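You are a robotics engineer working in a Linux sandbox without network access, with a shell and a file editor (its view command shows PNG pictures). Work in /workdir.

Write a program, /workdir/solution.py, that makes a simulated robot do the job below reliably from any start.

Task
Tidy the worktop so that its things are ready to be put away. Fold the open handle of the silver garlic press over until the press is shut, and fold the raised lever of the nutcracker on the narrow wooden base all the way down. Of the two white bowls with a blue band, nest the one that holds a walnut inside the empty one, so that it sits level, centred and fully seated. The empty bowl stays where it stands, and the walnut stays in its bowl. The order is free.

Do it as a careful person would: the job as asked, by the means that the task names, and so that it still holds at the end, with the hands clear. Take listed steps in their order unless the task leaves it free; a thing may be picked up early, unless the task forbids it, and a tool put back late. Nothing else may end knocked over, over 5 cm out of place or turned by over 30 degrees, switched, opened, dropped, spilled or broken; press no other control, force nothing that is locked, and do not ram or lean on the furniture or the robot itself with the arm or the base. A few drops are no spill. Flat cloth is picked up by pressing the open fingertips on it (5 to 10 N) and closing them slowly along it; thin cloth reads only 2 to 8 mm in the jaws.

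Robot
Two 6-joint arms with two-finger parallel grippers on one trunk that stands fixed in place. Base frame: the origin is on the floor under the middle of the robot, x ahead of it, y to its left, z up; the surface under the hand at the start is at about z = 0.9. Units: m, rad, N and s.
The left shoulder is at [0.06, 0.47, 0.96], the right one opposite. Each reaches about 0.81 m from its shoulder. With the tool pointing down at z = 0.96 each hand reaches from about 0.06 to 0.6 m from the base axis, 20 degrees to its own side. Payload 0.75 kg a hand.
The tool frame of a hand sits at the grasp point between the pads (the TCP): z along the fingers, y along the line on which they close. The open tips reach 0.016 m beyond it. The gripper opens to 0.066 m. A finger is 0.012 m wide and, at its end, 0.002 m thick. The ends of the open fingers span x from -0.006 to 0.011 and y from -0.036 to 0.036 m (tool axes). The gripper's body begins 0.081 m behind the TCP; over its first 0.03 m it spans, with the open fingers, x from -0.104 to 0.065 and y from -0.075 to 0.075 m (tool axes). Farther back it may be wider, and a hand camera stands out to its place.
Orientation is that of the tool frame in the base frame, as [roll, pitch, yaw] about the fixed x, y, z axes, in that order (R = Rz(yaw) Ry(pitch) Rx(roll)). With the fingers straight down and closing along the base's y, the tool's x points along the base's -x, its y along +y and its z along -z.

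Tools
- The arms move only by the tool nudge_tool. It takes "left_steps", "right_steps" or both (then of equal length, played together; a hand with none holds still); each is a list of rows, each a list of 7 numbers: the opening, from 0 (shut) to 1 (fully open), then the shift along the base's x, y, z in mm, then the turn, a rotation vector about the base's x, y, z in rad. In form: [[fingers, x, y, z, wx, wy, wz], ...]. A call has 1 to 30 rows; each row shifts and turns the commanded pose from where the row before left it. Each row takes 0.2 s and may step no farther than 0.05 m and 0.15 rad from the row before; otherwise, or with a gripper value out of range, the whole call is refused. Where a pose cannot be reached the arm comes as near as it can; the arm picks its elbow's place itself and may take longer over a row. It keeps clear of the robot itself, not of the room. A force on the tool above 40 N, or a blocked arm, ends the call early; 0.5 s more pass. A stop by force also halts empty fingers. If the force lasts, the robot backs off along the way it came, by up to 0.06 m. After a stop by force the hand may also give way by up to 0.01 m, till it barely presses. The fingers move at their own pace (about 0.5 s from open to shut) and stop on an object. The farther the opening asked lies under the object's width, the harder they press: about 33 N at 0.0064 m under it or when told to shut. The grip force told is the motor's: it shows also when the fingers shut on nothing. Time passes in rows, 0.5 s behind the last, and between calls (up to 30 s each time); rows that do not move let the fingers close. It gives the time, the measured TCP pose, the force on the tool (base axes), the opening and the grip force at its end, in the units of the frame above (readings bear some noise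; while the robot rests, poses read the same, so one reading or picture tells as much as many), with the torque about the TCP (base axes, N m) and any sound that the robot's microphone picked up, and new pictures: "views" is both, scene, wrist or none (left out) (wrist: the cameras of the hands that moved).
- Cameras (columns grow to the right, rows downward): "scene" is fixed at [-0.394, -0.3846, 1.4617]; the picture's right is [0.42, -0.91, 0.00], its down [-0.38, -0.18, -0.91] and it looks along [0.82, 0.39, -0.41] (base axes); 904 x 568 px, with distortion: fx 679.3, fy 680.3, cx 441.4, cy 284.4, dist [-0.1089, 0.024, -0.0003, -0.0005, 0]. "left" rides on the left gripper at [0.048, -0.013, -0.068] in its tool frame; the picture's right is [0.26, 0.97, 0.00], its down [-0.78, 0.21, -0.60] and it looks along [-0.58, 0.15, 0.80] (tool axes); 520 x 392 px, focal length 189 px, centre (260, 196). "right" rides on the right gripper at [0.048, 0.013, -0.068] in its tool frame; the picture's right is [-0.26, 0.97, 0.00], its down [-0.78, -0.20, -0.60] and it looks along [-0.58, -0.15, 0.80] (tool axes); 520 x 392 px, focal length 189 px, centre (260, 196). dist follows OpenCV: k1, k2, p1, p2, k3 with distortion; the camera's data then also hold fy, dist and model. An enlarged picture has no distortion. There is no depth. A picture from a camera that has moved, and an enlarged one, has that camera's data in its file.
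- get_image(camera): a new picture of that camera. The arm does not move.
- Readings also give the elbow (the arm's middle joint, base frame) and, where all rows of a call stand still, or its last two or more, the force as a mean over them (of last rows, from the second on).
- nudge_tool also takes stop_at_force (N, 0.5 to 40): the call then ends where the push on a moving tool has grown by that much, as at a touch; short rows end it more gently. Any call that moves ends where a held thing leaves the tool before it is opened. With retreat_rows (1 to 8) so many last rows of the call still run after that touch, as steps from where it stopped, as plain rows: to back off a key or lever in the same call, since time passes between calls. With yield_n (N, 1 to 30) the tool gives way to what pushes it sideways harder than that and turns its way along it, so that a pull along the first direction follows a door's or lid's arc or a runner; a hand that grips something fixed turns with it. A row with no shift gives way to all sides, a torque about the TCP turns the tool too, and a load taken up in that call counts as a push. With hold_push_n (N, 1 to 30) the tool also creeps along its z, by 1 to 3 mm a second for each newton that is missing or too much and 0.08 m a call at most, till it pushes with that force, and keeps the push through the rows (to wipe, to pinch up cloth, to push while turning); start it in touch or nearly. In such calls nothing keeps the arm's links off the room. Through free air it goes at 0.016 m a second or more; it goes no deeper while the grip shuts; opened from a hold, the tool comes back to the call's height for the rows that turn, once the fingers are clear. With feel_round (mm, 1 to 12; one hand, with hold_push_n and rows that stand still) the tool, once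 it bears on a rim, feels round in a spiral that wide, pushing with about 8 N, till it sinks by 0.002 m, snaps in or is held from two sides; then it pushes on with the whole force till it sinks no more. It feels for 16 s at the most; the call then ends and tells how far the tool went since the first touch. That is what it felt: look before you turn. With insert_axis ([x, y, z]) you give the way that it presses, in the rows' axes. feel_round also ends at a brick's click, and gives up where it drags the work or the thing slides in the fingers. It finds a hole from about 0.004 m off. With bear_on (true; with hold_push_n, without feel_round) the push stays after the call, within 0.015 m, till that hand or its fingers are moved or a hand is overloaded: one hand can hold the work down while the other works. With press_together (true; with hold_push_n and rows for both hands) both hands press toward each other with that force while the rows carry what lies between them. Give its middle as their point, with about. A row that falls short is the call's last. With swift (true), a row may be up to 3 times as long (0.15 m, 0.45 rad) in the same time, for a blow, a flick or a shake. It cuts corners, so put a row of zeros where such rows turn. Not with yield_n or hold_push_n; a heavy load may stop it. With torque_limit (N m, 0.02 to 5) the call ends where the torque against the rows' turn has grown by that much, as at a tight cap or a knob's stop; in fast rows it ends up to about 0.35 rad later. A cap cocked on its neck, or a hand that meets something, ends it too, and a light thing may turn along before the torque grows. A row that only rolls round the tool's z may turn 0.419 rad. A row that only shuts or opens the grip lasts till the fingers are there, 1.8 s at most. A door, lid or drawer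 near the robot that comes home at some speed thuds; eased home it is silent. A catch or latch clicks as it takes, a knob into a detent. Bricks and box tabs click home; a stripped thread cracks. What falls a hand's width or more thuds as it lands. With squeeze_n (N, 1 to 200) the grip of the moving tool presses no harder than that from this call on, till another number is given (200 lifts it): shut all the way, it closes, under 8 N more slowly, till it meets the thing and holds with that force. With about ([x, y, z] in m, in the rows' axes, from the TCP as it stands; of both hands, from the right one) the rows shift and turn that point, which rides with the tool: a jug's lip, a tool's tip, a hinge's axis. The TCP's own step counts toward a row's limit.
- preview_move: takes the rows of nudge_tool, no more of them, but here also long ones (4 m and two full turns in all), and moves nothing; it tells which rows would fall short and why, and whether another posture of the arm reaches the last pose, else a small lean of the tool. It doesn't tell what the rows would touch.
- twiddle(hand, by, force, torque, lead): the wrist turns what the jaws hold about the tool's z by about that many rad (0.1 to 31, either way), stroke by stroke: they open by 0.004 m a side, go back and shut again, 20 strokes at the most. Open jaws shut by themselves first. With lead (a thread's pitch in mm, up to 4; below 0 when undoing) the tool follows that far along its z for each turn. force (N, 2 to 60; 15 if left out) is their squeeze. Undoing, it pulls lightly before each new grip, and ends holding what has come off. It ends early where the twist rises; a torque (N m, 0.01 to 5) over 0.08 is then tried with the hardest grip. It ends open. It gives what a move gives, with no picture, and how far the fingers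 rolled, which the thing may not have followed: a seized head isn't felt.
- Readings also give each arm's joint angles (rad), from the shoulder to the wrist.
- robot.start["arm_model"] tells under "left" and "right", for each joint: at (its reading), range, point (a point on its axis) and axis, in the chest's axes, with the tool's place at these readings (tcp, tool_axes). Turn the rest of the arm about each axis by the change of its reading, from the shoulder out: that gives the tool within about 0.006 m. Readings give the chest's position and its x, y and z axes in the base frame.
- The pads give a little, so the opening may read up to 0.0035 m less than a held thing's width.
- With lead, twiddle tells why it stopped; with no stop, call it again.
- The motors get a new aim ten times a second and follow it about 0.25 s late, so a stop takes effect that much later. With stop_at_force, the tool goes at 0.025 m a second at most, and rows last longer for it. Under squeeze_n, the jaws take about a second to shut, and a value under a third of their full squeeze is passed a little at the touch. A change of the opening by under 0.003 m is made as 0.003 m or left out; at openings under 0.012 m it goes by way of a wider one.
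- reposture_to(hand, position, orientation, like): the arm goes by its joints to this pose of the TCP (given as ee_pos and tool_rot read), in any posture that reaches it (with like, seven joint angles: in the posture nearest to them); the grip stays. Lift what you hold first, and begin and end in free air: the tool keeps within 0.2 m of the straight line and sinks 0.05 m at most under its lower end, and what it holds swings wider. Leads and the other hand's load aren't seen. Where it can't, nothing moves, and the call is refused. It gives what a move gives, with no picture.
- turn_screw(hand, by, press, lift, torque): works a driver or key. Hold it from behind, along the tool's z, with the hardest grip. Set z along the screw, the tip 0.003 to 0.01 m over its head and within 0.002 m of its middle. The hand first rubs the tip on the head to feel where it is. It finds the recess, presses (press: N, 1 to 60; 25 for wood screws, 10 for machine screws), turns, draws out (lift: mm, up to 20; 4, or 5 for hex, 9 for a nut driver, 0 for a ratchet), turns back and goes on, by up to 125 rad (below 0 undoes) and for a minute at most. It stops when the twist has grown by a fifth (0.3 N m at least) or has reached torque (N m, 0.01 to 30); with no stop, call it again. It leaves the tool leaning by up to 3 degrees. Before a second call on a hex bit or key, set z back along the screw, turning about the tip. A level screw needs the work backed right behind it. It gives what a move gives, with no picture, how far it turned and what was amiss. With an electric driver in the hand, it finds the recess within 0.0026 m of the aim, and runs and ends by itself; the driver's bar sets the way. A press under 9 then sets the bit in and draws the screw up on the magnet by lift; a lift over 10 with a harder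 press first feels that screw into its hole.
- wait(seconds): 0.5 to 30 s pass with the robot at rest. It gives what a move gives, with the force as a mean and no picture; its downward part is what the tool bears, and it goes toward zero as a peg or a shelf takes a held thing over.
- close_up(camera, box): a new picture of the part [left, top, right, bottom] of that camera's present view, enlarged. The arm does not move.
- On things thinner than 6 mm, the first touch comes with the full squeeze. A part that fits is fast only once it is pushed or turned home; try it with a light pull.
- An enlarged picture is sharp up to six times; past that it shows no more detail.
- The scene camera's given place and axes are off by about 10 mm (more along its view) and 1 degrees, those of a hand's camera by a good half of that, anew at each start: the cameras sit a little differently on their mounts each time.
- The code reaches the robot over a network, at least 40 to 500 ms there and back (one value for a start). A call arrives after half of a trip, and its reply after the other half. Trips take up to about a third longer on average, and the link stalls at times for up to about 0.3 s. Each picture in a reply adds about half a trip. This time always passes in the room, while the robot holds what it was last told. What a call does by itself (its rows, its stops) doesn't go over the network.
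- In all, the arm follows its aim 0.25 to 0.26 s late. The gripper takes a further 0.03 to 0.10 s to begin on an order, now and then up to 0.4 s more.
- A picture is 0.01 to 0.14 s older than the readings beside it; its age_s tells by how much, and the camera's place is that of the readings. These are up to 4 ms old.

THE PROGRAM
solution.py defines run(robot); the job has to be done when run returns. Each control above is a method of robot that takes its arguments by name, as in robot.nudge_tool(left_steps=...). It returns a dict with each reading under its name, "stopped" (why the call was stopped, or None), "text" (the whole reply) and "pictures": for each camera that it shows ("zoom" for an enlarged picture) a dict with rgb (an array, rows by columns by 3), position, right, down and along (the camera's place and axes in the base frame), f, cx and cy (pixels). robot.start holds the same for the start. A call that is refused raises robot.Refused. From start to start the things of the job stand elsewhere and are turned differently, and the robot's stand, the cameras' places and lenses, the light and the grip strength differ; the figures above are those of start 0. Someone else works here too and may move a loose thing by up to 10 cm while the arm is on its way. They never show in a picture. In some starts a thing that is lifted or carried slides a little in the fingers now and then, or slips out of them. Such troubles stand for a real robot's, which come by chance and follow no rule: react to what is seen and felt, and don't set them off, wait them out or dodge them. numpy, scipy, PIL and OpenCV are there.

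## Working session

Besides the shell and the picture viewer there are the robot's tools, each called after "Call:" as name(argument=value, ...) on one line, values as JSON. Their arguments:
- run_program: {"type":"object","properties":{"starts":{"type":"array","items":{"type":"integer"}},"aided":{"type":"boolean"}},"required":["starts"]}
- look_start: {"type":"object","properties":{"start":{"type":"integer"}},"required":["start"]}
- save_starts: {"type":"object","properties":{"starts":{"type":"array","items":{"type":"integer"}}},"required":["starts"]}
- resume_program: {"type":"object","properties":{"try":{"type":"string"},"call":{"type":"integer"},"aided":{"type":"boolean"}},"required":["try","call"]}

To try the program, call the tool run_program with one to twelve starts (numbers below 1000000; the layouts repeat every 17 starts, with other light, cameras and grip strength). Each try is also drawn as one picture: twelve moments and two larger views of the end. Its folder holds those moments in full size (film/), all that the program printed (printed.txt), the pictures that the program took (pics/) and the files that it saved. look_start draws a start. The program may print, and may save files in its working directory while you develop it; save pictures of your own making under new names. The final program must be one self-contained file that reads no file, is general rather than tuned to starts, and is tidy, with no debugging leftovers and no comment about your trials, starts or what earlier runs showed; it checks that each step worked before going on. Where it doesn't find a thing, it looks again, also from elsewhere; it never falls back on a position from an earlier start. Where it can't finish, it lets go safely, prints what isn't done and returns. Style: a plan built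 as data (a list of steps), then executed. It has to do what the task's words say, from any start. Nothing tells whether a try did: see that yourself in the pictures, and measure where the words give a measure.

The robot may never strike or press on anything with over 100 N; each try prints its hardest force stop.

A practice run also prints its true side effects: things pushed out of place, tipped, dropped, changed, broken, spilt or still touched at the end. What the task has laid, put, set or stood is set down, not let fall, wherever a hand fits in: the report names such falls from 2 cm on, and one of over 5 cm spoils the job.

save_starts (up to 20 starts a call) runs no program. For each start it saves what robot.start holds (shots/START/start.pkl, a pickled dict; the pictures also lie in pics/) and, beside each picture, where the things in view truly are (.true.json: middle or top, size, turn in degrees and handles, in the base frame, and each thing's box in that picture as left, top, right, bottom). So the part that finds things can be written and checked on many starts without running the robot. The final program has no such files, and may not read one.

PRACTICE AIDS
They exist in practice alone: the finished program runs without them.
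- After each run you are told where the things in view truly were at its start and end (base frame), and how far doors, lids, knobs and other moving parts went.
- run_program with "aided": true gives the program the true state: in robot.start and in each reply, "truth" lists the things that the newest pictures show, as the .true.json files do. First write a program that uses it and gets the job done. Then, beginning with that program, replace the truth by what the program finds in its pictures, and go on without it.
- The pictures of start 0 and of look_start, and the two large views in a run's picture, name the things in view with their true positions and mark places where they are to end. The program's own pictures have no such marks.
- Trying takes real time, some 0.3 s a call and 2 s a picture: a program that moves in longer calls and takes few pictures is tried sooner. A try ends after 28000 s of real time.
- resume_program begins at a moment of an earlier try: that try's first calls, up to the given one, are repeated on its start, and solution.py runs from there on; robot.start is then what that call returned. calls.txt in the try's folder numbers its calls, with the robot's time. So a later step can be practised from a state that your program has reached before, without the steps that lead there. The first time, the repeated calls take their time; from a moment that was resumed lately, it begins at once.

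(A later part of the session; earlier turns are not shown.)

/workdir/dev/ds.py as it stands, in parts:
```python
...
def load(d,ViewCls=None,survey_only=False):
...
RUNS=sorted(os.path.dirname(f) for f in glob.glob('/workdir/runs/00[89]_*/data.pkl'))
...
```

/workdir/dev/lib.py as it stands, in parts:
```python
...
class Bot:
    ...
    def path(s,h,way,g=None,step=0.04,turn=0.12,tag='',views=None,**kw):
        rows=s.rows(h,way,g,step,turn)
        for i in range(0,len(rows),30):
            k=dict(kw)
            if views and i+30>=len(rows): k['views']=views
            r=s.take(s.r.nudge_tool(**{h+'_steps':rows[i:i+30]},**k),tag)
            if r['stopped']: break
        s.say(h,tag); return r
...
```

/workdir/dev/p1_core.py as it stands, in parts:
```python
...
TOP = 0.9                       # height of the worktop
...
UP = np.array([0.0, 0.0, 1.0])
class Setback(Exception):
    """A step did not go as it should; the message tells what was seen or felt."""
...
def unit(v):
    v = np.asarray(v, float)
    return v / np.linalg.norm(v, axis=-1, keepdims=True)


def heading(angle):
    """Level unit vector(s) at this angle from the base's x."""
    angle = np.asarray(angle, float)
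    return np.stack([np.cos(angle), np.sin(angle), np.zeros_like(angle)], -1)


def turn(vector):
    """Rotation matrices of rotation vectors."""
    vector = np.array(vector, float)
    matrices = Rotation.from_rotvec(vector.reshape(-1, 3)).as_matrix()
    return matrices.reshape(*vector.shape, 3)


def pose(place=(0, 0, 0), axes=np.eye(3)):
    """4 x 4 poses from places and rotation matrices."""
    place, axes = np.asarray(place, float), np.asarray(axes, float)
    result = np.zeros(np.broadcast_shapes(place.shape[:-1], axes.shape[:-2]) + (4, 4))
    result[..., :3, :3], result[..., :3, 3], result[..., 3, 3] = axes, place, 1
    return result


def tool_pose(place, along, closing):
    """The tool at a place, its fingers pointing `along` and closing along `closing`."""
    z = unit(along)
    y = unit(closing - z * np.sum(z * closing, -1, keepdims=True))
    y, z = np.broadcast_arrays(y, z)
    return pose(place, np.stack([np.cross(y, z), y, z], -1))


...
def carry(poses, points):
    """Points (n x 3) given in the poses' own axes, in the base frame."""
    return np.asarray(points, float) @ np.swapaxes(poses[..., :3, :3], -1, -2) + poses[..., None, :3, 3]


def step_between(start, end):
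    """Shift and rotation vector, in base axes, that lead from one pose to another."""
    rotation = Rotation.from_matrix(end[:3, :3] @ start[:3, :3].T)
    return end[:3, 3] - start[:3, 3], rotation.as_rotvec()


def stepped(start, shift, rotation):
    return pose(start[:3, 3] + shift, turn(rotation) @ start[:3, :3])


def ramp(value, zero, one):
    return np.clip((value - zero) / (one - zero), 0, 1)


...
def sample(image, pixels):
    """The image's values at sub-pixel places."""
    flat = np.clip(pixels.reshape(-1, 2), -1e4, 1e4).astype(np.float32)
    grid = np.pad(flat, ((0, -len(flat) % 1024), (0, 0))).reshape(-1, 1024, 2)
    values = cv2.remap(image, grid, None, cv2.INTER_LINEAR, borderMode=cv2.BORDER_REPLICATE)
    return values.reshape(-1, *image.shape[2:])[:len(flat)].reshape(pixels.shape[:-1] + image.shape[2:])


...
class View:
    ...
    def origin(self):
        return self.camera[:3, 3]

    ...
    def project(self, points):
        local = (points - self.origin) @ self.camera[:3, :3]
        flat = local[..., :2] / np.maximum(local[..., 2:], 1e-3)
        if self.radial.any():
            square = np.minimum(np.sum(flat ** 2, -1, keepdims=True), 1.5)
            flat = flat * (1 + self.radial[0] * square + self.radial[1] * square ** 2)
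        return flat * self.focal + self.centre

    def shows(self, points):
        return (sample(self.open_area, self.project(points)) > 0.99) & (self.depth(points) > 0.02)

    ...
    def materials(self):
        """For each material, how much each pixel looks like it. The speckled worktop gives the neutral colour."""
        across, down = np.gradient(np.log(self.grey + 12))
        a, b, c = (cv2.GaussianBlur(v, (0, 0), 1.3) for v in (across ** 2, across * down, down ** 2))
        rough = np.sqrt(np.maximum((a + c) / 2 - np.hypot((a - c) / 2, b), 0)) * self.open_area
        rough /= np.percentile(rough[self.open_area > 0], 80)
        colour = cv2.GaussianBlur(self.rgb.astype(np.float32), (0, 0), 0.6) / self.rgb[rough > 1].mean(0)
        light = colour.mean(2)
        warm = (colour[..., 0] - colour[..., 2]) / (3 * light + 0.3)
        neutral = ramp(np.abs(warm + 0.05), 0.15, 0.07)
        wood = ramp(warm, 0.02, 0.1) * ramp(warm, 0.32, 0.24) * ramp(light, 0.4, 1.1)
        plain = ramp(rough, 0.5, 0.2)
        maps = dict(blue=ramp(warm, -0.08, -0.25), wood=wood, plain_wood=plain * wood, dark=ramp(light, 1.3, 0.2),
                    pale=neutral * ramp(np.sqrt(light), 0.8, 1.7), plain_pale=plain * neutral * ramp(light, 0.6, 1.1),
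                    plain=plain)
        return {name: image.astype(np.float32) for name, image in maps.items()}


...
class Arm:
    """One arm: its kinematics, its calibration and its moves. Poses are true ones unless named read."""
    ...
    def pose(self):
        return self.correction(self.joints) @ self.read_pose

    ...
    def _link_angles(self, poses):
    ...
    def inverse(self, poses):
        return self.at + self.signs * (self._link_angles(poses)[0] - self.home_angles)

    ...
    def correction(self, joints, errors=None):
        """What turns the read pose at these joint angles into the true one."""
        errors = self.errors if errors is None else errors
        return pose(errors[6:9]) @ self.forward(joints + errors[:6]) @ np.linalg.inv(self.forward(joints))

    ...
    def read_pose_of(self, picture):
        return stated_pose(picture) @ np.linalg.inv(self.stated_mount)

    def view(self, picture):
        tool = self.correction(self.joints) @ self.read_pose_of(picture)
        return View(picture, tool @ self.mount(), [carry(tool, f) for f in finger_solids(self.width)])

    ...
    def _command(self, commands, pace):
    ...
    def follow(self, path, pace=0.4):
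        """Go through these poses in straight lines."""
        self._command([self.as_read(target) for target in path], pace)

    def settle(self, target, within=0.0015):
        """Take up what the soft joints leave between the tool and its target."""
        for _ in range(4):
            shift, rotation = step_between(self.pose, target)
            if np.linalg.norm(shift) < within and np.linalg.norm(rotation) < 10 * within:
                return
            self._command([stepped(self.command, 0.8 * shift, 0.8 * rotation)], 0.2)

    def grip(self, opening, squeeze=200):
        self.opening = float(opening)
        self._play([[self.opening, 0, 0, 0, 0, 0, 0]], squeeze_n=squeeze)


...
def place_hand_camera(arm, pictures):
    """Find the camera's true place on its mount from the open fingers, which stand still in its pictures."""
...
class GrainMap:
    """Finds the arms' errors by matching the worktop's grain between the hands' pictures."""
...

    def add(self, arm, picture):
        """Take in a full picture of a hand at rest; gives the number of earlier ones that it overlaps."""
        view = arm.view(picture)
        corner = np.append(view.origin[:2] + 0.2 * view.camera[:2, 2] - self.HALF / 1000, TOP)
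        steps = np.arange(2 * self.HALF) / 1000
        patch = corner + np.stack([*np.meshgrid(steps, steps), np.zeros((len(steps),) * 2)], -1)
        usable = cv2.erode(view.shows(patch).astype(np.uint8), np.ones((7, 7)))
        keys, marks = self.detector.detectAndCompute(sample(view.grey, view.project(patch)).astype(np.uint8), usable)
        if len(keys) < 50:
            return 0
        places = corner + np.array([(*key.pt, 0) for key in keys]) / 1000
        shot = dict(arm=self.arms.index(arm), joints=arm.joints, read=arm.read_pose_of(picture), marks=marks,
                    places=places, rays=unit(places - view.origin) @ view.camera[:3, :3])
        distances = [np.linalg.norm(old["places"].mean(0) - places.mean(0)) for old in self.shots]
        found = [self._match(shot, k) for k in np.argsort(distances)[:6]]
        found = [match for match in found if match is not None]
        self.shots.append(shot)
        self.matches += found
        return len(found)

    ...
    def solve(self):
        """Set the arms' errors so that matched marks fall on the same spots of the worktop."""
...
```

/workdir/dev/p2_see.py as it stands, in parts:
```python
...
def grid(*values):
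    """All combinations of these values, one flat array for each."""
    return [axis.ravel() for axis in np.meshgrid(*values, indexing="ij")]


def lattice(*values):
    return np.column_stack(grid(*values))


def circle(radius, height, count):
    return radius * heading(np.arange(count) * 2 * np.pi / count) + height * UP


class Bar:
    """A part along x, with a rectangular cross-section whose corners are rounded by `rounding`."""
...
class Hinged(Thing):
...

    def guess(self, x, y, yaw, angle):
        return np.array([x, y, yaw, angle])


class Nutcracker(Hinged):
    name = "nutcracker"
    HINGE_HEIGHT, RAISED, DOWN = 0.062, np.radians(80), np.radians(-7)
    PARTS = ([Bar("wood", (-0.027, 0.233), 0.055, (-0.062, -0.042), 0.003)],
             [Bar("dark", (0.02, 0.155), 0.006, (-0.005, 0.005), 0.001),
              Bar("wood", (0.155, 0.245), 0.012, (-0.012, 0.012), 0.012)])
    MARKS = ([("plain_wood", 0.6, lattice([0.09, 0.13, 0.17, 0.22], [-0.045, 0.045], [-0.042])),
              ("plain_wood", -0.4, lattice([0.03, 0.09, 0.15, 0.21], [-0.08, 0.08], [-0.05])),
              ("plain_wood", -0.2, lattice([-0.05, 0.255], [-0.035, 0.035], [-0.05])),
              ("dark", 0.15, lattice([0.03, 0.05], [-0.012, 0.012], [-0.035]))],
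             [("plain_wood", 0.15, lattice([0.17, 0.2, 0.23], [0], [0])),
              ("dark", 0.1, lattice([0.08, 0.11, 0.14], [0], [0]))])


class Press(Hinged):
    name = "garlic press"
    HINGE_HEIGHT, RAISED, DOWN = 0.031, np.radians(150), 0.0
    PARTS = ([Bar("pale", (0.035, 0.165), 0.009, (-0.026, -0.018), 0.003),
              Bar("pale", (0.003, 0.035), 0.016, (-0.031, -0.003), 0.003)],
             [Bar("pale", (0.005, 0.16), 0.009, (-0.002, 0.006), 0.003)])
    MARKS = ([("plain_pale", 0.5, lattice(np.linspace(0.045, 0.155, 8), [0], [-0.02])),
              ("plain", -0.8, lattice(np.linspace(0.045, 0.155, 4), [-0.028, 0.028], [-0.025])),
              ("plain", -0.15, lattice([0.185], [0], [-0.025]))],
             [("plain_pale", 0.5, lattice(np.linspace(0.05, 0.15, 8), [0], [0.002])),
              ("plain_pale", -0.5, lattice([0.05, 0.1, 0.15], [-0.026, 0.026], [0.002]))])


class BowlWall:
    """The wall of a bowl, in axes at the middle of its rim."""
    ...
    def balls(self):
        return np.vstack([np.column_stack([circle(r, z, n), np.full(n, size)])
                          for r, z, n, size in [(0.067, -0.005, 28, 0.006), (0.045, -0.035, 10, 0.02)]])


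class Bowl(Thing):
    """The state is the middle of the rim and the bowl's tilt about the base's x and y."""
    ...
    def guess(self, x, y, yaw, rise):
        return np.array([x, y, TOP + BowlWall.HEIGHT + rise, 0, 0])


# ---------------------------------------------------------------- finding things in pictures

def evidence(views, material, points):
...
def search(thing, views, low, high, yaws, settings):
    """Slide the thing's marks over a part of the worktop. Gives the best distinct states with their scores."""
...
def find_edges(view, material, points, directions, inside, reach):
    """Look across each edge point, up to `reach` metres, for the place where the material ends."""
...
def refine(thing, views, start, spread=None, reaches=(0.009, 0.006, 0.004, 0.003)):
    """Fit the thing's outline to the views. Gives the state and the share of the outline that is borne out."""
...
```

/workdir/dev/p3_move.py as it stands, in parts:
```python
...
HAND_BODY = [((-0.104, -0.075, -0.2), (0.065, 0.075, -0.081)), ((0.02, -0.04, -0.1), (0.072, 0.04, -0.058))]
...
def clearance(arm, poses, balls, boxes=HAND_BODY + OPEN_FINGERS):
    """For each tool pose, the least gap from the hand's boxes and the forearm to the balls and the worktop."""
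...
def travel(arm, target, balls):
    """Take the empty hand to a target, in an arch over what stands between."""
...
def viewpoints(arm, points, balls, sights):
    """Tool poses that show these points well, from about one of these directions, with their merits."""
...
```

View /workdir/m.png

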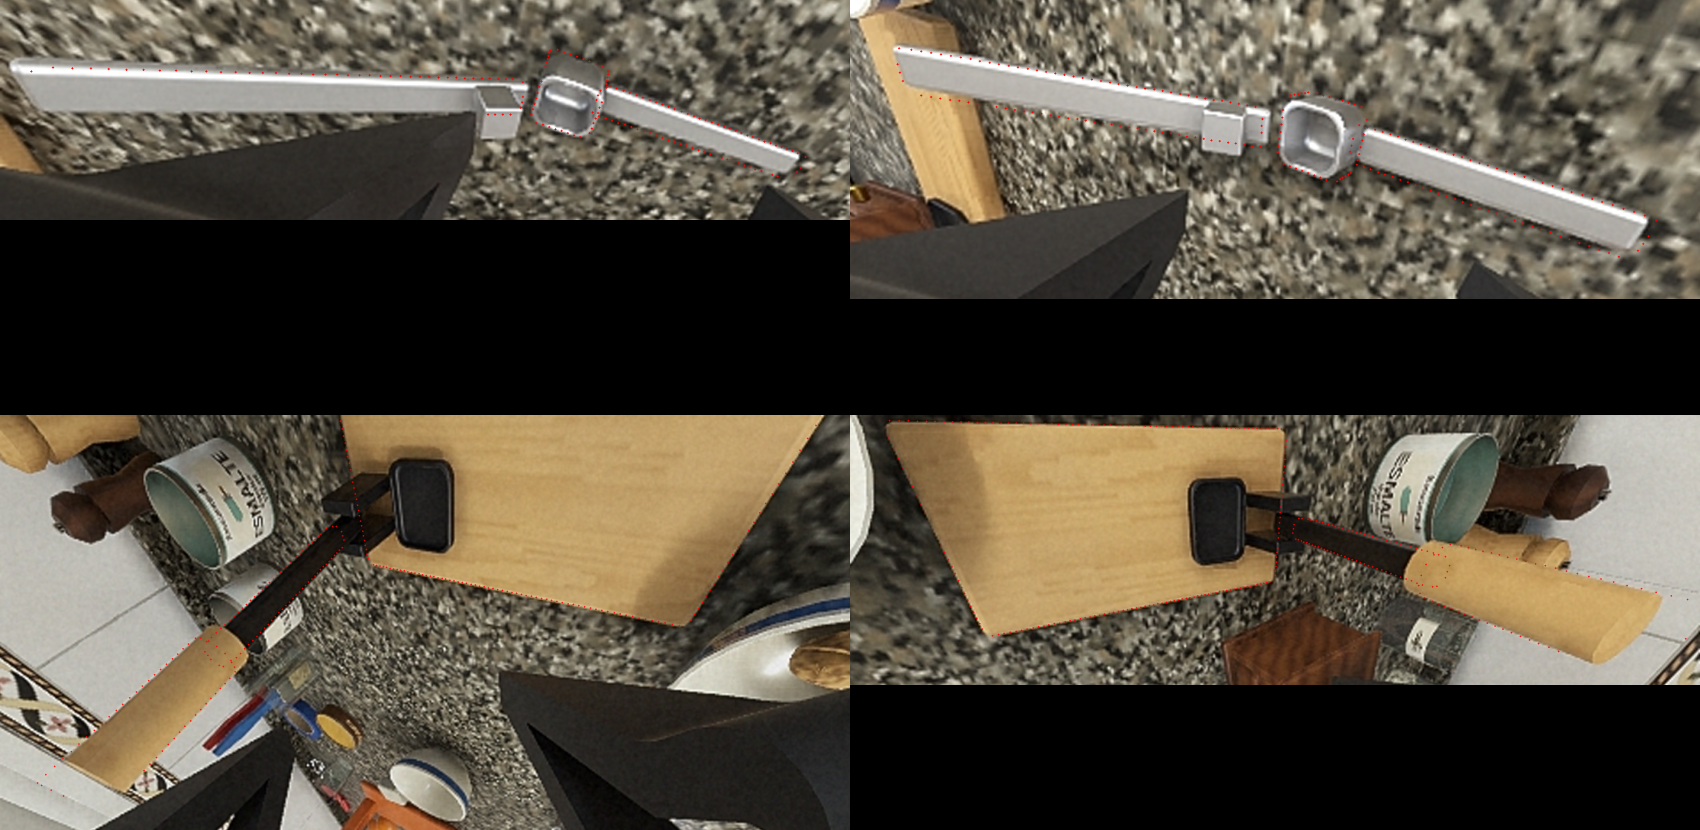

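```bash
cd /workdir; cat > dev/f6.py <<'EOF'
from ds import *
from p2_see import *
np.set_printoptions(precision=1,suppress=True,linewidth=170)
ST=pickle.load(open('dev/states.pkl','rb'))
# thing, frame, material, x0,x1,hw,z0,z1,round
SH=[('N',0,'wood',-.027,.233,.055,-.062,-.042,.003),('N',1,'dark',.02,.148,.006,-.005,.005,.001),('N',1,'wood',.148,.236,.0115,-.0115,.0115,None),
    ('G',0,'pale',.035,.165,.008,-.024,-.017,.002),('G',0,'pale',.003,.035,.016,-.031,-.003,.003),('G',1,'pale',.003,.16,.008,-.003,.004,.002)]
def bar(k,p): return Bar(SH[k][2],p[:2],p[2],p[3:5],SH[k][8] or min(p[2],(p[4]-p[3])/2)*.999)
X=np.array([s[3:8] for s in SH]); X0=X.copy(); TH=dict(N=Nutcracker(),G=Press())
D=[]
for d in RUNS:
    A,V,T=load(d); V=[v for v in V if v.tag in 'NG' or v.tag=='survey']
    for v in V: v.materials; v.materials={k:v.materials[k] for k in('wood','dark','pale')}
    D.append((V,T,ST[d]))
def frames(T,g,k):
    R=turn(g[2]*UP); p=T['B']+R@(T[k]-T['B'])+[g[0],g[1],0]
    return TH[k].frames([p[0],p[1],g[2]+dict(N=np.pi,G=np.pi/2)[k],np.radians(dict(N=79.9,G=150)[k])])
Gs=np.array([np.r_[s['B'][:2]-T['B'][:2],s['N'][2]-np.pi] for V,T,s in D])
for reach in(.008,.005,.003,.003):
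    obs=[]
    for r,(V,T,s) in enumerate(D):
        for k,sh in enumerate(SH):
            fr=frames(T,Gs[r],sh[0])[sh[1]]; b=bar(k,X[k]); C=b.hull.points
            for v in V:
                if np.linalg.norm(v.origin-carry(fr,C).mean(0))>.42: continue
                eye=(v.origin-fr[:3,3])@fr[:3,:3]; h=b.hull; facing=h.equations@np.append(eye,1)>0
                face,corner=np.nonzero(facing[:,None]&~facing[h.neighbors]); W=[];Dn=[]
                for i,j in zip(*(h.simplices[face,(corner+q)%3] for q in(1,2))):
                    n=int(round(np.linalg.norm(C[i]-C[j])/.004))
                    for t in np.linspace(0,1,n+2)[1:-1]: w=np.zeros(32); w[i]=1-t; w[j]=t; W.append(w); Dn.append(unit(C[j]-C[i]))
                W=np.array(W); P=W@C; ok=v.shows(carry(fr,P))
                if ok.sum()<3: continue
                W,P,Dn=W[ok],P[ok],np.array(Dn)[ok]
                fo,n,stp=find_edges(v,sh[2],carry(fr,P),Dn@fr[:3,:3].T,carry(fr,.98*P+.02*C.mean(0)),reach); c=stp>.15
                obs.append((r,k,v,W[c],fo[c],n[c]))
    def res(x):
        Xs=x[:30].reshape(6,5); G=x[30:].reshape(-1,3); C=[bar(k,Xs[k]).hull.points for k in range(6)]
        F=[{k:frames(T,G[r],k) for k in'NG'} for r,(V,T,s) in enumerate(D)]
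        return np.concatenate([((v.project(carry(F[r][SH[k][0]][SH[k][1]],W@C[k]))-fo)*n).sum(1) for r,k,v,W,fo,n in obs]+[(Xs-X0).ravel()/.002]+[(G[r,:2]-s['B'][:2]+T['B'][:2])/.0001 for r,(V,T,s) in enumerate(D)])
    o=least_squares(res,np.r_[X.ravel(),Gs.ravel()],loss='soft_l1',f_scale=.7,x_scale=np.r_[[.001]*30,[.001,.001,.003]*len(D)],max_nfev=8); X=o.x[:30].reshape(6,5); Gs=o.x[30:].reshape(-1,3)
print(X*1000,np.median(abs(o.fun)))
EOF
time python3 dev/f6.py
```

```text
[[-25.  232.4  55.5 -58.9 -39.2]
 [  9.8 134.8   6.1  -5.    4.8]
 [143.2 233.8  11.6 -10.6  12.1]
 [ 39.4 164.8   8.4 -26.  -23.4]
 [  4.1  37.2  16.5  -5.3  -2.5]
 [  1.  164.4   8.6  -1.2   1.7]] 0.4931664726580789
real	0m33.887s
user	0m36.709s
sys	0m1.347s
```

```bash
cd /workdir; python3 - <<'EOF'
s=open('dev/p2_see.py').read()
s=s.replace('''    PARTS = ([Bar("wood", (-0.027, 0.233), 0.055, (-0.062, -0.042), 0.003)],
             [Bar("dark", (0.02, 0.155), 0.006, (-0.005, 0.005), 0.001),
              Bar("wood", (0.155, 0.245), 0.012, (-0.012, 0.012), 0.012)])''','''    GRIP_RADII, GRIP_LEANS, GRIP_WIDTH, SQUEEZE = (0.195, 0.175), (0, -0.35, 0.35), 0.023, 8
    PARTS = ([Bar("wood", (-0.026, 0.233), 0.0555, (-0.061, -0.04), 0.003)],
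             [Bar("dark", (0.02, 0.143), 0.006, (-0.005, 0.005), 0.001),
              Bar("wood", (0.143, 0.234), 0.0115, (-0.0115, 0.0115), 0.0115)])''')
s=s.replace('''lattice([0.17, 0.2, 0.23], [0], [0])''','''lattice([0.16, 0.19, 0.22], [0], [0])''').replace("lattice([0.08, 0.11, 0.14], [0], [0])","lattice([0.07, 0.1, 0.13], [0], [0])")
s=s.replace('''    PARTS = ([Bar("pale", (0.035, 0.165), 0.009, (-0.026, -0.018), 0.003),
              Bar("pale", (0.003, 0.035), 0.016, (-0.031, -0.003), 0.003)],
             [Bar("pale", (0.005, 0.16), 0.009, (-0.002, 0.006), 0.003)])''','''    GRIP_RADII, GRIP_LEANS, GRIP_WIDTH, SQUEEZE = (0.14, 0.125), (0,), 0.018, 1.5
    PARTS = ([Bar("pale", (0.038, 0.165), 0.0084, (-0.027, -0.022), 0.002),
              Bar("pale", (0.004, 0.036), 0.016, (-0.008, -0.003), 0.002)],
             [Bar("pale", (0.002, 0.164), 0.0085, (-0.0022, 0.0025), 0.002)])''')
s=s.replace("[0], [-0.02])),\n              (\"plain\"","[0], [-0.023])),\n              (\"plain\"")
s=s.replace('''    def guess(self, x, y, yaw, angle):
        return np.array([x, y, yaw, angle])
''','''    def guess(self, x, y, yaw, angle):
        return np.array([x, y, yaw, angle])

    def likely(self):
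        """Headings and angles to try for a thing that may have been nudged."""
        return (self.state[2] + np.radians(np.arange(-32, 33, 4)),
                np.linspace(self.DOWN, self.RAISED, int((self.RAISED - self.DOWN) / 0.09) + 1))
''')
s=s.replace('''        return np.array([x, y, TOP + BowlWall.HEIGHT + rise, 0, 0])
''','''        return np.array([x, y, TOP + BowlWall.HEIGHT + rise, 0, 0])

    def likely(self):
        return self.YAWS, [0]
''')
open('dev/p2_see.py','w').write(s)
s=open('dev/p1_core.py').read()
s=s.replace('''    def view(self, picture):
        tool = self.correction(self.joints) @ self.read_pose_of(picture)
''','''    def view(self, picture, joints=None):
        tool = self.correction(self.joints if joints is None else joints) @ self.read_pose_of(picture)
''')
s=s.replace('''    def add(self, arm, picture):
        """Take in a full picture of a hand at rest; gives the number of earlier ones that it overlaps."""
        view = arm.view(picture)''','''    def add(self, arm, picture, joints=None):
        """Take in a picture of a hand at rest; gives the number of earlier ones that it overlaps."""
        joints = arm.joints if joints is None else joints
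        view = arm.view(picture, joints)''').replace("joints=arm.joints, read=","joints=joints, read=")
s=s.replace('''    def grip(self''','''    def track(self, path):
        """Go through closely spaced poses one by one, making up at each for the lag seen at the last."""
        for target in path:
            shift, rotation = step_between(self.pose, target)
            self._command([stepped(self.command, shift, rotation)], 0.25)

    def grip(self''')
open('dev/p1_core.py','w').write(s)
EOF
cat > dev/p4_job.py <<'EOF'
from p3_move import *  # build: drop


# ---------------------------------------------------------------- the worktop as the robot knows it

class Worktop:
    """The arms, the things of the job, and the ways of looking at them."""

    # Poses near the robot from which each hand surveys the worktop: x, y to its own side, z,
    # then the turn toward the middle and the forward tilt in degrees.
    SURVEY = [(0.32, 0.36, 1.15, 25, 15), (0.33, 0.24, 1.11, 65, 5), (0.37, 0.2, 1.15, 45, 35),
              (0.39, 0.12, 1.16, 0, 35), (0.35, 0.18, 1.13, -20, 5)]
    AREA = (0.15, -0.6), (0.85, 0.6)

    def __init__(self, robot):
        self.robot = robot
        self.arms = [Arm(robot, "left"), Arm(robot, "right")]
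        self.grain = GrainMap(self.arms)
        self.nutcracker, self.press = Nutcracker(), Press()
        self.full, self.empty = Bowl("bowl with the walnut"), Bowl("empty bowl")
        self.things = [self.nutcracker, self.press, self.full, self.empty]

    def balls(self, *left_out):
        return np.vstack([np.zeros((0, 4))] + [thing.balls() for thing in self.things
                                               if thing.state is not None and thing not in left_out])

    def picture(self, arm):
        return self.robot.get_image(camera=arm.side)["pictures"][arm.side]

    def view(self, arm):
        """A new view from an empty hand, which also sharpens that arm's calibration."""
        picture = self.picture(arm)
        self.grain.add(arm, picture)
        self.grain.solve()
        return arm.view(picture)

    def park(self, arm):
        if np.linalg.norm(arm.pose[:3, 3] - arm.home[:3, 3]) > 0.05:
            travel(arm, arm.home, self.balls())

    def go(self, arm, target):
        """Take an empty hand to a pose, with the other one out of its way."""
        for other in self.arms:
            if other is not arm:
                self.park(other)
        travel(arm, target, self.balls())

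    def survey(self):
        """Calibrate both arms and find the things."""
        shots = []
        for arm in self.arms:
            side = np.sign(arm.shoulder[1])
            own = [(self.picture(arm), arm.joints)]
            for x, y, z, inward, tilt in self.SURVEY:
                axes = turn(-side * np.radians(inward) * UP) @ turn([0, -np.radians(tilt), 0]) @ np.diag([-1, 1, -1])
                self.go(arm, pose([x, side * y, z], axes))
                own.append((self.picture(arm), arm.joints))
            place_hand_camera(arm, [picture for picture, _ in own])
            if sum(self.grain.add(arm, *shot) for shot in own) < 4:
                raise Setback(f"the {arm.side} camera shows too little of the worktop")
            self.grain.solve()
            shots += [(arm, *shot) for shot in own]
        views = [arm.view(picture, joints) for arm, picture, joints in shots]
        for thing in (self.nutcracker, self.press):
            thing.state = recognise(thing, views, *self.AREA, thing.YAWS, [thing.RAISED])[0]
        bowls = recognise(self.full, views, *self.AREA, Bowl.YAWS, [0])[:2]
        self.empty.state, self.full.state = sorted(bowls, key=lambda state: walnut_share(views, state))

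    def relocate(self, thing, view):
        """Find a thing anew near where it was."""
        found = recognise(thing, [view], thing.state[:2] - 0.13, thing.state[:2] + 0.13, *thing.likely())
        if found:
            thing.state = found[0]
        return bool(found)

    def look(self, arm, thing, sights):
        """Look at a thing from about one of these directions, and from elsewhere if it is not made out."""
        poses, merits = viewpoints(arm, thing.balls()[:, :3], self.balls(), sights)
        for _ in range(min(3, len(poses))):
            target = poses[merits.argmax()]
            self.go(arm, target)
            view = self.view(arm)
            if self.relocate(thing, view):
                return view
            merits -= np.linalg.norm(poses[:, :3, 3] - target[:3, 3], axis=1) < 0.08
        raise Setback(f"the {thing.name} is not where it was")


def recognise(thing, views, low, high, yaws, settings):
    """States at which the views bear out both the thing's marks and its outline, the best first."""
    found = []
    for score, state in search(thing, views, low, high, yaws, settings):
        if score > 0.35:
            state, share = refine(thing, views, state)
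            log(f"   {thing.name} score {score:.2f} share {share:.2f}", state)
            if share > 0.5:
                found.append((score + share, state))
    return [state for _, state in sorted(found, key=lambda entry: -entry[0])]


def walnut_share(views, bowl):
    """How much of the bowl's bottom looks brown, in the view that shows it best."""
    spots = bowl[:3] + np.vstack([circle(radius, -0.045, 8) for radius in (0.006, 0.016, 0.026)])
    shares = [0.0]
    for view in views:
        at_rim = spots + (view.origin - spots) * 0.045 / (view.origin[2] - spots[:, 2:])
        seen = view.shows(spots) & (np.linalg.norm(at_rim - bowl[:3], axis=1) < 0.06)
        shares.append(np.mean(seen * sample(view.materials["brown"], view.project(spots))))
    return max(shares)


# ---------------------------------------------------------------- folding a handle

def plan_fold(top, thing):
    """The arm and the tool poses that carry the handle round its hinge, pinched by its sides."""
    angles = np.linspace(thing.state[3], thing.DOWN - 0.015, int((thing.state[3] - thing.DOWN) / 0.08) + 3)
    handles = np.array([thing.frames([*thing.state[:3], angle])[1] for angle in angles])
    first, last, lean, radius, sense = grid(np.radians(np.arange(10, 171, 10)), np.radians(np.arange(40, 141, 10)),
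                                            thing.GRIP_LEANS, thing.GRIP_RADII, [1, -1])
    slants = first[:, None] + np.outer(last - first, np.linspace(0, 1, len(angles))) - angles
    along = -np.stack([np.cos(slants), 0 * slants, np.sin(slants)], -1)
    grips = tool_pose(np.outer(radius, [1, 0, 0])[:, None], along, np.outer(sense, [0, 1, 0])[:, None])
    ways = handles @ pose(axes=turn(np.outer(lean, [1, 0, 0])))[:, None] @ grips
    ways = np.concatenate([ways[:, :1] @ pose([0, 0, -STAND_OFF]), ways, ways[:, -1:] @ pose([0, 0, -0.06])], 1)
    penalty = 0.15 * np.abs(slants[:, -1] - slants[:, 0]) + 0.5 * np.abs(lean) + 8 * (radius.max() - radius)
    plans = []
    for arm in top.arms:
        ease = way_ease(arm, ways)
        for k in np.argsort(penalty - ease)[:60]:
            if ease[k] > 0 and np.abs(slants[k]).max() < 2:
                own = [clearance(arm, tool, thing.balls([*thing.state[:3], angle]), HAND_BODY)
                       for tool, angle in zip(ways[k, 1::3], angles[::3])]
                gap = min(clearance(arm, ways[k], top.balls(thing)).min() + 0.01, *own)
                if gap > 0.012:
                    plans.append((ease[k] + 30 * min(gap, 0.03) - penalty[k], arm, ways[k]))
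    if not plans:
        raise Setback(f"neither arm can swing the {thing.name}'s handle")
    return max(plans, key=lambda plan: plan[0])[1:]


def way_ease(arm, ways):
    """The least ease along each way; below 0 also where a joint would have to jump."""
    jumps = np.abs(np.diff(arm.inverse(ways), axis=-2)).max((-1, -2))
    return np.minimum(arm.ease(ways).min(-1), 4 * (1 - jumps))


STAND_OFF = 0.07


def fold(top, thing):
    arm, _ = plan_fold(top, thing)
    across = heading(thing.state[2] + np.pi / 2)
    sights = [across - UP, -across - UP]
    top.look(arm, thing, sights)
    arm, way = plan_fold(top, thing)
    log(arm.side, way[1][:3, 2:].T, way[-2][:3, 2:].T)
    top.go(arm, way[0])
    arm.settle(way[0], 0.004)
    view = top.view(arm)
    log("pre", refine(thing, [view], thing.state), thing.state)
    arm.follow([way[1]])
    arm.settle(way[1])
    view = top.view(arm)
    log("at", refine(thing, [view], thing.state), thing.state)
    arm.grip(0, thing.SQUEEZE)
    log("width", arm.width)
    for k, target in enumerate(way[2:-1]):
        arm.track([target])
        shift, rotation = step_between(arm.pose, target)
        log(k, (shift * 1000).round(), np.degrees(rotation).round(1), arm.width)
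    top.picture(arm)
    arm.grip(0.6)
    arm.follow([way[-1]])
    arm.grip(1)
    thing.state[3] = thing.DOWN
    top.look(arm, thing, sights)
    log("end", np.degrees(thing.state[3]))


# ---------------------------------------------------------------- nesting the bowls

NEST_RISE = 0.02


def rim_grasps(azimuth, slant):
    """Tool poses, in a bowl's axes, that pinch its rim; slanted along the rim, the camera is on the low side."""
    outward = heading(azimuth)
    normal = outward * np.cos(BowlWall.LEAN) - UP * np.sin(BowlWall.LEAN)
    down = -UP * np.cos(BowlWall.LEAN) - outward * np.sin(BowlWall.LEAN)
    along = down * np.cos(slant)[..., None] + np.cross(UP, outward) * np.sin(slant)[..., None]
    pinch = 0.068 * outward + down * (0.007 - 0.003 * np.abs(np.sin(slant)))[..., None]
    return tool_pose(pinch - 0.008 * along, along, -np.sign(slant)[..., None] * normal)


def carry_places(start, end, balls):
    """Places of the rim's middle on a low way from start to end, lifted only over what is in between."""
    count = int(np.linalg.norm((end - start)[:2]) / 0.02) + 2
    places = np.linspace(start, end, count)
    places[:, 2] = TOP + BowlWall.HEIGHT + 0.025
    wall = BowlWall().balls()
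    for place in places:
        while (np.linalg.norm((place + wall[:, :3])[:, None] - balls[:, :3], axis=-1)
               - wall[:, 3:] - balls[:, 3]).min() < 0.014:
            place[2] += 0.005
    apart = np.linalg.norm(places[:, None, :2] - places[:, :2], axis=-1)
    places[:, 2] = (places[:, 2] - 0.8 * apart).max(1)
    return places


def plan_carry(top, goal, slants):
    """The arm, its grasp in the bowl's axes, and the bowl's poses on the way to above the goal."""
    start = top.full.state[:3]
    places = carry_places(start, goal, top.balls(top.full))
    first, swing, slant = grid(np.radians(np.arange(0, 360, 10)), np.radians(np.arange(-90, 91, 15)), slants)
    grasps = rim_grasps(first, slant)
    shares = np.concatenate([[0], np.linspace(0, 1, len(places)), [1]])
    bowls = pose(np.vstack([start, places, goal]), turn(np.outer(swing, shares)[..., None] * UP))
    ways = bowls @ grasps[:, None]
    ways = np.concatenate([ways[:, :1] @ pose([0, 0, -STAND_OFF]), ways, ways[:, -1:] @ pose([0, 0, -0.05])], 1)
    penalty = 0.1 * np.abs(swing) + 0.8 * np.abs(slant)
    plans = []
    for arm in top.arms:
        ease = way_ease(arm, ways)
        for k in np.argsort(penalty - ease)[:80]:
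            if ease[k] > 0:
                gap = min(clearance(arm, ways[k], top.balls(top.full, top.empty)).min(),
                          clearance(arm, ways[k], top.empty.balls(), HAND_BODY).min())
                if gap > 0.012:
                    plans.append((ease[k] + 20 * min(gap, 0.03) - penalty[k], arm, grasps[k], bowls[k, 1:-1],
                                  (ease[k], gap, np.degrees([first[k], swing[k], slant[k]]))))
    return max(plans, key=lambda plan: plan[0])[1:] if plans else None


SLANTS = np.radians([-60, -45, -30, -15, 15, 30, 45, 60])


def held_bowl(top, arm, grasp):
    """The grasp as the hand's camera shows it."""
    view = arm.view(top.picture(arm))
    expected = arm.pose @ np.linalg.inv(grasp)
    tilt = np.cross(UP, expected[:3, 2])
    state, share = refine(top.full, [view], np.append(expected[:3, 3], tilt[:2]), [0.003, 0.003, 0.003, 0.05, 0.05])
    log("held", state, (state[:3] - expected[:3, 3]) * 1000, np.degrees(state[3:] - tilt[:2]), share, arm.width,
        "empty", *refine(top.empty, [view], top.empty.state, [0.01, 0.01, 0.002, 0.001, 0.001]))
    top.full.state = state
    seen = pose(state[:3], turn(np.cross(expected[:3, 2], top.full.frames(state)[0][:3, 2])) @ expected[:3, :3])
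    return np.linalg.inv(seen) @ arm.pose


def nest(top):
    arm = plan_carry(top, top.empty.state[:3] + NEST_RISE * UP, SLANTS)[0]
    for bowl in (top.empty, top.full):
        top.look(arm, bowl, [unit(bowl.state[:3] - arm.shoulder) - UP])
    goal = top.empty.state[:3] + NEST_RISE * UP
    arm, grasp, way, info = plan_carry(top, goal, SLANTS)
    log(arm.side, info)
    pick = pose(top.full.state[:3]) @ grasp
    top.go(arm, pick @ pose([0, 0, -STAND_OFF]))
    arm.settle(pick @ pose([0, 0, -STAND_OFF]), 0.004)
    log("pre", *refine(top.full, [top.view(arm)], top.full.state), top.full.state)
    arm.grip(0.5)
    arm.follow([pick])
    arm.settle(pick)
    log("at", *refine(top.full, [top.view(arm)], top.full.state), top.full.state)
    arm.grip(0)
    grasp = held_bowl(top, arm, grasp)
    arm.track([way[0] @ grasp])
    arm.settle(way[0] @ grasp, 0.004)
    grasp = held_bowl(top, arm, grasp)
    for k, target in enumerate(way[1:]):
        arm.track([target @ grasp])
        if k % 4 == 3:
            grasp = held_bowl(top, arm, grasp)
    for rise in (0.06, 0.04, 0.025, 0.012, 0.006, 0.0):
        target = pose(goal + rise * UP, way[-1][:3, :3]) @ grasp
        arm.track([target])
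        if rise > 0.005:
            arm.settle(target, 0.002)
        log(rise, step_between(arm.pose, target)[0] * 1000, arm.reply[arm.side + "_contact_force"])
        grasp = held_bowl(top, arm, grasp)
    arm.grip(0.25)
    held_bowl(top, arm, grasp)
    arm.follow([arm.pose @ pose([0, 0, -0.05])], 0.2)
    arm.grip(1)
    poses, merits = viewpoints(arm, top.full.balls()[:, :3], top.balls(), [unit(goal - arm.shoulder) - 0.5 * UP])
    top.go(arm, poses[merits.argmax()])
    view = top.view(arm)
    log("final", *refine(top.full, [view], top.full.state), *refine(top.empty, [view], top.empty.state))


def log(*words):
    print(*words)
EOF
python3 - <<'EOF'
s=open('/workdir/dev/p1_core.py').read()
s=s.replace("""                    plain=plain)""","""                    plain=plain, brown=ramp(warm, 0.04, 0.1))""")
open('/workdir/dev/p1_core.py','w').write(s)
s=open('/workdir/dev/p2_see.py').read()
s=s.replace("""[(0.067, -0.005, 28, 0.006), (0.045, -0.035, 10, 0.02)]""","""[(0.066, -0.005, 28, 0.006), (0.045, -0.033, 12, 0.019),
                                                (0.028, -0.061, 8, 0.01)]""")
open('/workdir/dev/p2_see.py','w').write(s)
EOF
cat > dev/plans.py <<'EOF'
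import sys,pickle,json,time; sys.path.insert(0,'/workdir/dev')
from p4_job import *
import p4_job
np.set_printoptions(precision=2,suppress=True,linewidth=170)
E=[(.631,-.101),(.669,-.145),(.655,-.052),(.511,.035),(.64,-.103),(.509,-.003),(.592,.149),(.651,.14),(.51,-.02),(.64,.06),(.57,-.06),(.61,-.11),(.575,.15),(.52,.02),(.61,.145),(.569,.036),(.687,.086)]
def world(k):
    class R: start=pickle.load(open(f'/workdir/shots/{k}/start.pkl','rb'))
    T=json.load(open(f'/workdir/shots/{k}/pics/000_scene.true.json'))['things']; B=np.array([t for t in T if t['name']=='bowl' and 'centre' in t][0]['centre'][:2])
    top=Worktop(R); top.full.state=np.r_[B,.971,0,0]; top.empty.state=np.r_[E[k],.971,0,0]
    top.nutcracker.state=np.r_[B+[.306,-.065],np.pi,Nutcracker.RAISED]; top.press.state=np.r_[B+[.063,.3],np.pi/2,Press.RAISED]
    return top
if __name__=='__main__':
  for k in range(17):
    top=world(k); t=time.time(); print(k,end=' ')
    for th in(top.nutcracker,top.press):
        try: a,w=plan_fold(top,th); print(a.side[0],w[1][:3,2],w[-2][:3,2],'%.2f'%a.ease(w).min(),end=' | ')
        except Setback as e: print('NONE',end=' | ')
        th.state[3]=th.DOWN
    p=plan_carry(top,top.empty.state[:3]+[0,0,.02],SLANTS); print(p and (p[0].side[0],np.r_[p[3][:2]],p[3][2]),'%.1f'%(time.time()-t))
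EOF
python3 dev/plans.py
```

```text
0 NONE | l [-0.   -0.77 -0.64] [-0.   -0.64 -0.77] 1.00 | ('r', array([1.  , 0.03]), array([220., -45., -45.])) 1.2
1 NONE | NONE | ('r', array([1.  , 0.04]), array([240.,  15.,  45.])) 1.0
2 NONE | l [-0.   -0.64 -0.77] [-0.   -0.64 -0.77] 1.00 | ('r', array([0.99, 0.02]), array([250.,  15.,  60.])) 1.4
3 NONE | l [-0.   -0.64 -0.77] [-0.   -0.64 -0.77] 1.00 | ('r', array([0.99, 0.04]), array([210., -15., -45.])) 1.3
4 NONE | l [-0.   -0.77 -0.64] [-0.   -0.64 -0.77] 1.00 | ('r', array([1.  , 0.04]), array([180., -15., -45.])) 1.1
5 NONE | l [-0.   -0.5  -0.87] [-0.   -0.64 -0.77] 1.00 | ('r', array([1.  , 0.04]), array([180.,   0., -30.])) 1.7
6 NONE | l [-0.   -0.34 -0.94] [-0.   -0.64 -0.77] 1.00 | ('l', array([1.  , 0.04]), array([ 90.,   0., -30.])) 1.9
7 NONE | l [-0.   -0.64 -0.77] [-0.   -0.64 -0.77] 1.00 | ('l', array([1.  , 0.04]), array([170.,  15.,  45.])) 1.8
8 NONE | l [-0.   -0.5  -0.87] [-0.   -0.64 -0.77] 1.00 | ('r', array([1.  , 0.04]), array([170.,   0., -30.])) 1.9
9 NONE | l [-0.   -0.17 -0.98] [-0.   -0.64 -0.77] 1.00 | ('l', array([0.64, 0.04]), array([200.,   0.,  45.])) 1.9
10 NONE | NONE | ('r', array([0.94, 0.04]), array([260.,   0.,  30.])) 1.2
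11 NONE | l [-0.   -0.64 -0.77] [-0.   -0.64 -0.77] 1.00 | ('r', array([0.88, 0.04]), array([170.,   0., -30.])) 1.7
12 NONE | l [-0.   -0.5  -0.87] [-0.   -0.64 -0.77] 1.00 | ('l', array([0.86, 0.04]), array([ 70.,   0., -30.])) 2.0
13 NONE | l [-0.   -0.5  -0.87] [-0.   -0.64 -0.77] 1.00 | ('l', array([1.  , 0.04]), array([160.,   0.,  45.])) 2.1
14 NONE | l [-0.   -0.5  -0.87] [-0.   -0.64 -0.77] 1.00 | ('l', array([1.  , 0.04]), array([180.,   0.,  45.])) 2.0
15 NONE | l [-0.   -0.64 -0.77] [-0.   -0.64 -0.77] 1.00 | ('l', array([1.  , 0.04]), array([180.,   0.,  45.])) 2.4
16 NONE | l [-0.   -0.34 -0.94] [-0.   -0.64 -0.77] 1.00 | ('l', array([0.9 , 0.02]), array([ 90.,   0., -60.])) 2.0
```

```bash
cd /workdir; python3 - <<'EOF'
s=open('/workdir/dev/p4_job.py').read()
a=s.index("    plans = []\n    for arm in top.arms:\n        ease = way_ease(arm, ways)\n        for k in np.argsort(penalty - ease)[:60]"); b=s.index("def way_ease")
s=s[:a]+'''    penalty += 10 * (np.abs(slants).max(1) > 2)

    def gap(arm, some):
        steps = np.linspace(0, len(angles) - 1, 7).astype(int)
        own = [clearance(arm, some[:, k + 1], thing.balls([*thing.state[:3], angles[k]]), HAND_BODY) for k in steps]
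        return np.min([*own, clearance(arm, some[:, [0, *steps + 1, -1]], top.balls(thing)).min(1) + 0.01], 0)

    plan = best_way(top, ways, penalty, gap)
    if plan is None:
        raise Setback(f"neither arm can swing the {thing.name}'s handle")
    return plan[0], ways[plan[1]]


def best_way(top, ways, penalty, gap):
    """The arm and the index of the way that is best within reach and clear of things, or None."""
    best, merit = None, -5
    for arm in top.arms:
        ease = way_ease(arm, ways)
        order = np.argsort(penalty - ease)
        order = order[ease[order] > 0]
        for first in range(0, len(order), 50):
            some = order[first:first + 50]
            if ease[some[0]] - penalty[some[0]] <= merit:
                break
            gaps = gap(arm, ways[some])
            merits = np.where(gaps > 0.012, ease[some] - penalty[some] - 30 * np.maximum(0.03 - gaps, 0), -np.inf)
            if merits.max() > merit:
                best, merit = (arm, some[merits.argmax()], ease[some[merits.argmax()]], gaps[merits.argmax()]), merits.max()
    return best


'''+s[b:]
a=s.index("    plans = []\n    for arm in top.arms:\n        ease = way_ease(arm, ways)\n        for k in np.argsort(penalty - ease)[:80]"); b=s.index("SLANTS = ")
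s=s[:a]+'''
    def gap(arm, some):
        return np.minimum(clearance(arm, some, top.balls(top.full, top.empty)),
                          clearance(arm, some, top.empty.balls(), HAND_BODY)).min(1)

    plan = best_way(top, ways, penalty, gap)
    k = plan and plan[1]
    return plan and (plan[0], grasps[k], bowls[k, 1:-1], (*plan[2:], np.degrees([first[k], swing[k], slant[k]])))


'''+s[b:]
s=s.replace("penalty = 0.1 * np.abs(swing) + 0.8 * np.abs(slant)","penalty = 0.1 * np.abs(swing) + 1.2 * np.abs(slant)")
open('/workdir/dev/p4_job.py','w').write(s)
EOF
python3 dev/plans.py
```

```text
0 r [ 0.77 -0.   -0.64] [-0.17  0.   -0.98] 1.00 | l [-0.   -0.77 -0.64] [-0.   -0.64 -0.77] 1.00 | ('r', array([1.  , 0.04]), array([210.,  45.,  45.])) 1.2
1 NONE | l [-0.   -0.77 -0.64] [-0.   -0.64 -0.77] 0.20 | ('r', array([1.  , 0.04]), array([240.,  15.,  45.])) 1.0
2 r [ 0.77 -0.   -0.64] [-0.17  0.   -0.98] 0.48 | l [-0.   -0.64 -0.77] [-0.   -0.64 -0.77] 1.00 | ('r', array([0.99, 0.02]), array([250.,  15.,  60.])) 1.1
3 r [ 0.77 -0.   -0.64] [-0.17  0.   -0.98] 1.00 | l [-0.   -0.64 -0.77] [-0.   -0.64 -0.77] 1.00 | ('r', array([0.99, 0.04]), array([210., -15., -45.])) 1.2
4 r [ 0.77 -0.   -0.64] [-0.17  0.   -0.98] 0.65 | l [-0.   -0.77 -0.64] [-0.   -0.64 -0.77] 1.00 | ('r', array([1.  , 0.03]), array([240.,  15.,  45.])) 0.9
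5 r [ 0.77 -0.   -0.64] [-0.17  0.   -0.98] 1.00 | l [-0.   -0.5  -0.87] [-0.   -0.64 -0.77] 1.00 | ('r', array([1.  , 0.04]), array([170.,   0., -30.])) 1.0
6 NONE | l [-0.   -0.34 -0.94] [-0.   -0.64 -0.77] 1.00 | ('l', array([0.79, 0.05]), array([160.,  15.,  15.])) 1.0
7 r [ 0.77 -0.   -0.64] [-0.17  0.   -0.98] 0.19 | l [-0.   -0.64 -0.77] [-0.   -0.64 -0.77] 1.00 | ('l', array([1.  , 0.04]), array([ 70.,  15., -45.])) 1.2
8 r [ 0.77 -0.   -0.64] [-0.17  0.   -0.98] 1.00 | l [-0.   -0.5  -0.87] [-0.   -0.64 -0.77] 1.00 | ('r', array([1.  , 0.04]), array([170.,   0., -30.])) 1.0
9 r [ 0.77 -0.   -0.64] [-0.17  0.   -0.98] 0.69 | l [-0.   -0.17 -0.98] [-0.   -0.64 -0.77] 1.00 | ('l', array([0.64, 0.04]), array([200.,   0.,  45.])) 1.2
10 NONE | l [-0.   -0.77 -0.64] [-0.   -0.64 -0.77] 0.04 | ('r', array([0.94, 0.04]), array([260.,   0.,  30.])) 0.8
11 r [ 0.77 -0.   -0.64] [-0.17  0.   -0.98] 1.00 | l [-0.   -0.64 -0.77] [-0.   -0.64 -0.77] 1.00 | ('r', array([0.88, 0.04]), array([170.,   0., -30.])) 1.0
12 r [ 0.77 -0.   -0.64] [-0.17  0.   -0.98] 0.98 | l [-0.   -0.5  -0.87] [-0.   -0.64 -0.77] 1.00 | ('l', array([0.86, 0.04]), array([ 70.,   0., -30.])) 1.1
13 r [ 0.77 -0.   -0.64] [-0.17  0.   -0.98] 1.00 | l [-0.   -0.5  -0.87] [-0.   -0.64 -0.77] 1.00 | ('l', array([1.  , 0.04]), array([ 50.,   0., -45.])) 1.0
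14 r [ 0.77 -0.   -0.64] [-0.17  0.   -0.98] 0.46 | l [-0.   -0.5  -0.87] [-0.   -0.64 -0.77] 1.00 | ('l', array([1.  , 0.04]), array([180.,   0.,  45.])) 1.1
15 r [ 0.77 -0.   -0.64] [-0.17  0.   -0.98] 0.11 | l [-0.   -0.64 -0.77] [-0.   -0.64 -0.77] 1.00 | ('l', array([1.  , 0.04]), array([ 70.,   0., -45.])) 1.0
16 r [ 0.77 -0.   -0.64] [-0.17  0.   -0.98] 0.39 | l [-0.   -0.34 -0.94] [-0.   -0.64 -0.77] 1.00 | ('l', array([0.9 , 0.02]), array([ 90.,   0., -60.])) 1.2
```

```bash
cd /workdir; cat > dev/g1.py <<'EOF'
from plans import *
top=world(6); th=top.nutcracker; arm=top.arms[1]
angles=np.linspace(th.RAISED,th.DOWN,8); H=np.array([th.frames([*th.state[:3],a])[1] for a in angles])
for f,l,lean,sense in[(20,90,0,-1),(20,70,0,-1),(30,80,.35,-1),(30,80,-.35,-1)]:
    s=np.radians(np.linspace(f,l,8))-angles
    w=H@pose(axes=turn([lean,0,0]))@tool_pose([.175,0,0],-np.c_[np.cos(s),0*s,np.sin(s)],np.array([0,sense,0]))
    an,sp=arm._link_angles(w); print(f,l,lean,w[0][:3,0],arm.ease(w),sp.round(3)*1000,np.degrees(an[:,4]).round(),'\n   ',clearance(arm,w,top.balls(th))*1000,np.array([clearance(arm,t,th.balls([*th.state[:3],a]),HAND_BODY) for t,a in zip(w,angles)])*1000)
EOF
python3 dev/g1.py
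```

```text
20 90 0 [-0.34  0.   -0.94] [0.78 0.92 1.   1.   1.   1.   0.89 0.53] [571. 565. 561. 558. 557. 559. 566. 581.] [45. 53. 60. 67. 72. 78. 83. 91.] 
    [157.98 146.42 126.35 109.19  92.57  66.14  39.21  24.67] [38.   20.74 10.55 -0.98 -6.74  8.29 28.8  47.09]
20 70 0 [-0.34  0.   -0.94] [0.78 1.   1.   1.   1.   1.   1.   1.  ] [571. 558. 546. 534. 525. 519. 519. 526.] [45. 50. 54. 57. 59. 60. 61. 64.] 
    [157.98 142.53 119.11  96.03  74.16  51.19  25.32  -0.16] [ 38.    22.59  12.37   7.82 -11.02  -2.08  12.74  31.23]
30 80 0.35 [-0.46 -0.22 -0.86] [0.64 0.77 0.85 0.87 0.83 0.72 0.51 0.22] [576. 571. 568. 567. 569. 573. 581. 593.] [ 43.  53.  62.  71.  80.  87.  94. 101.] 
    [168.65 151.   129.06 105.27  71.53  38.83  17.59   0.05] [29.58 16.63  9.56 -2.44 -7.46  4.91 21.85 41.41]
30 80 -0.35 [-0.46  0.22 -0.86] [-0.75 -0.18  0.49  1.    1.    1.    1.    1.  ] [632. 609. 582. 555. 531. 513. 507. 514.] [80. 83. 72. 64. 58. 55. 54. 58.] 
    [126.14 139.41 133.46 111.83  89.56  66.94  44.31  10.22] [29.58 16.63  9.56 -2.44 -7.46  4.91 21.85 41.41]
```

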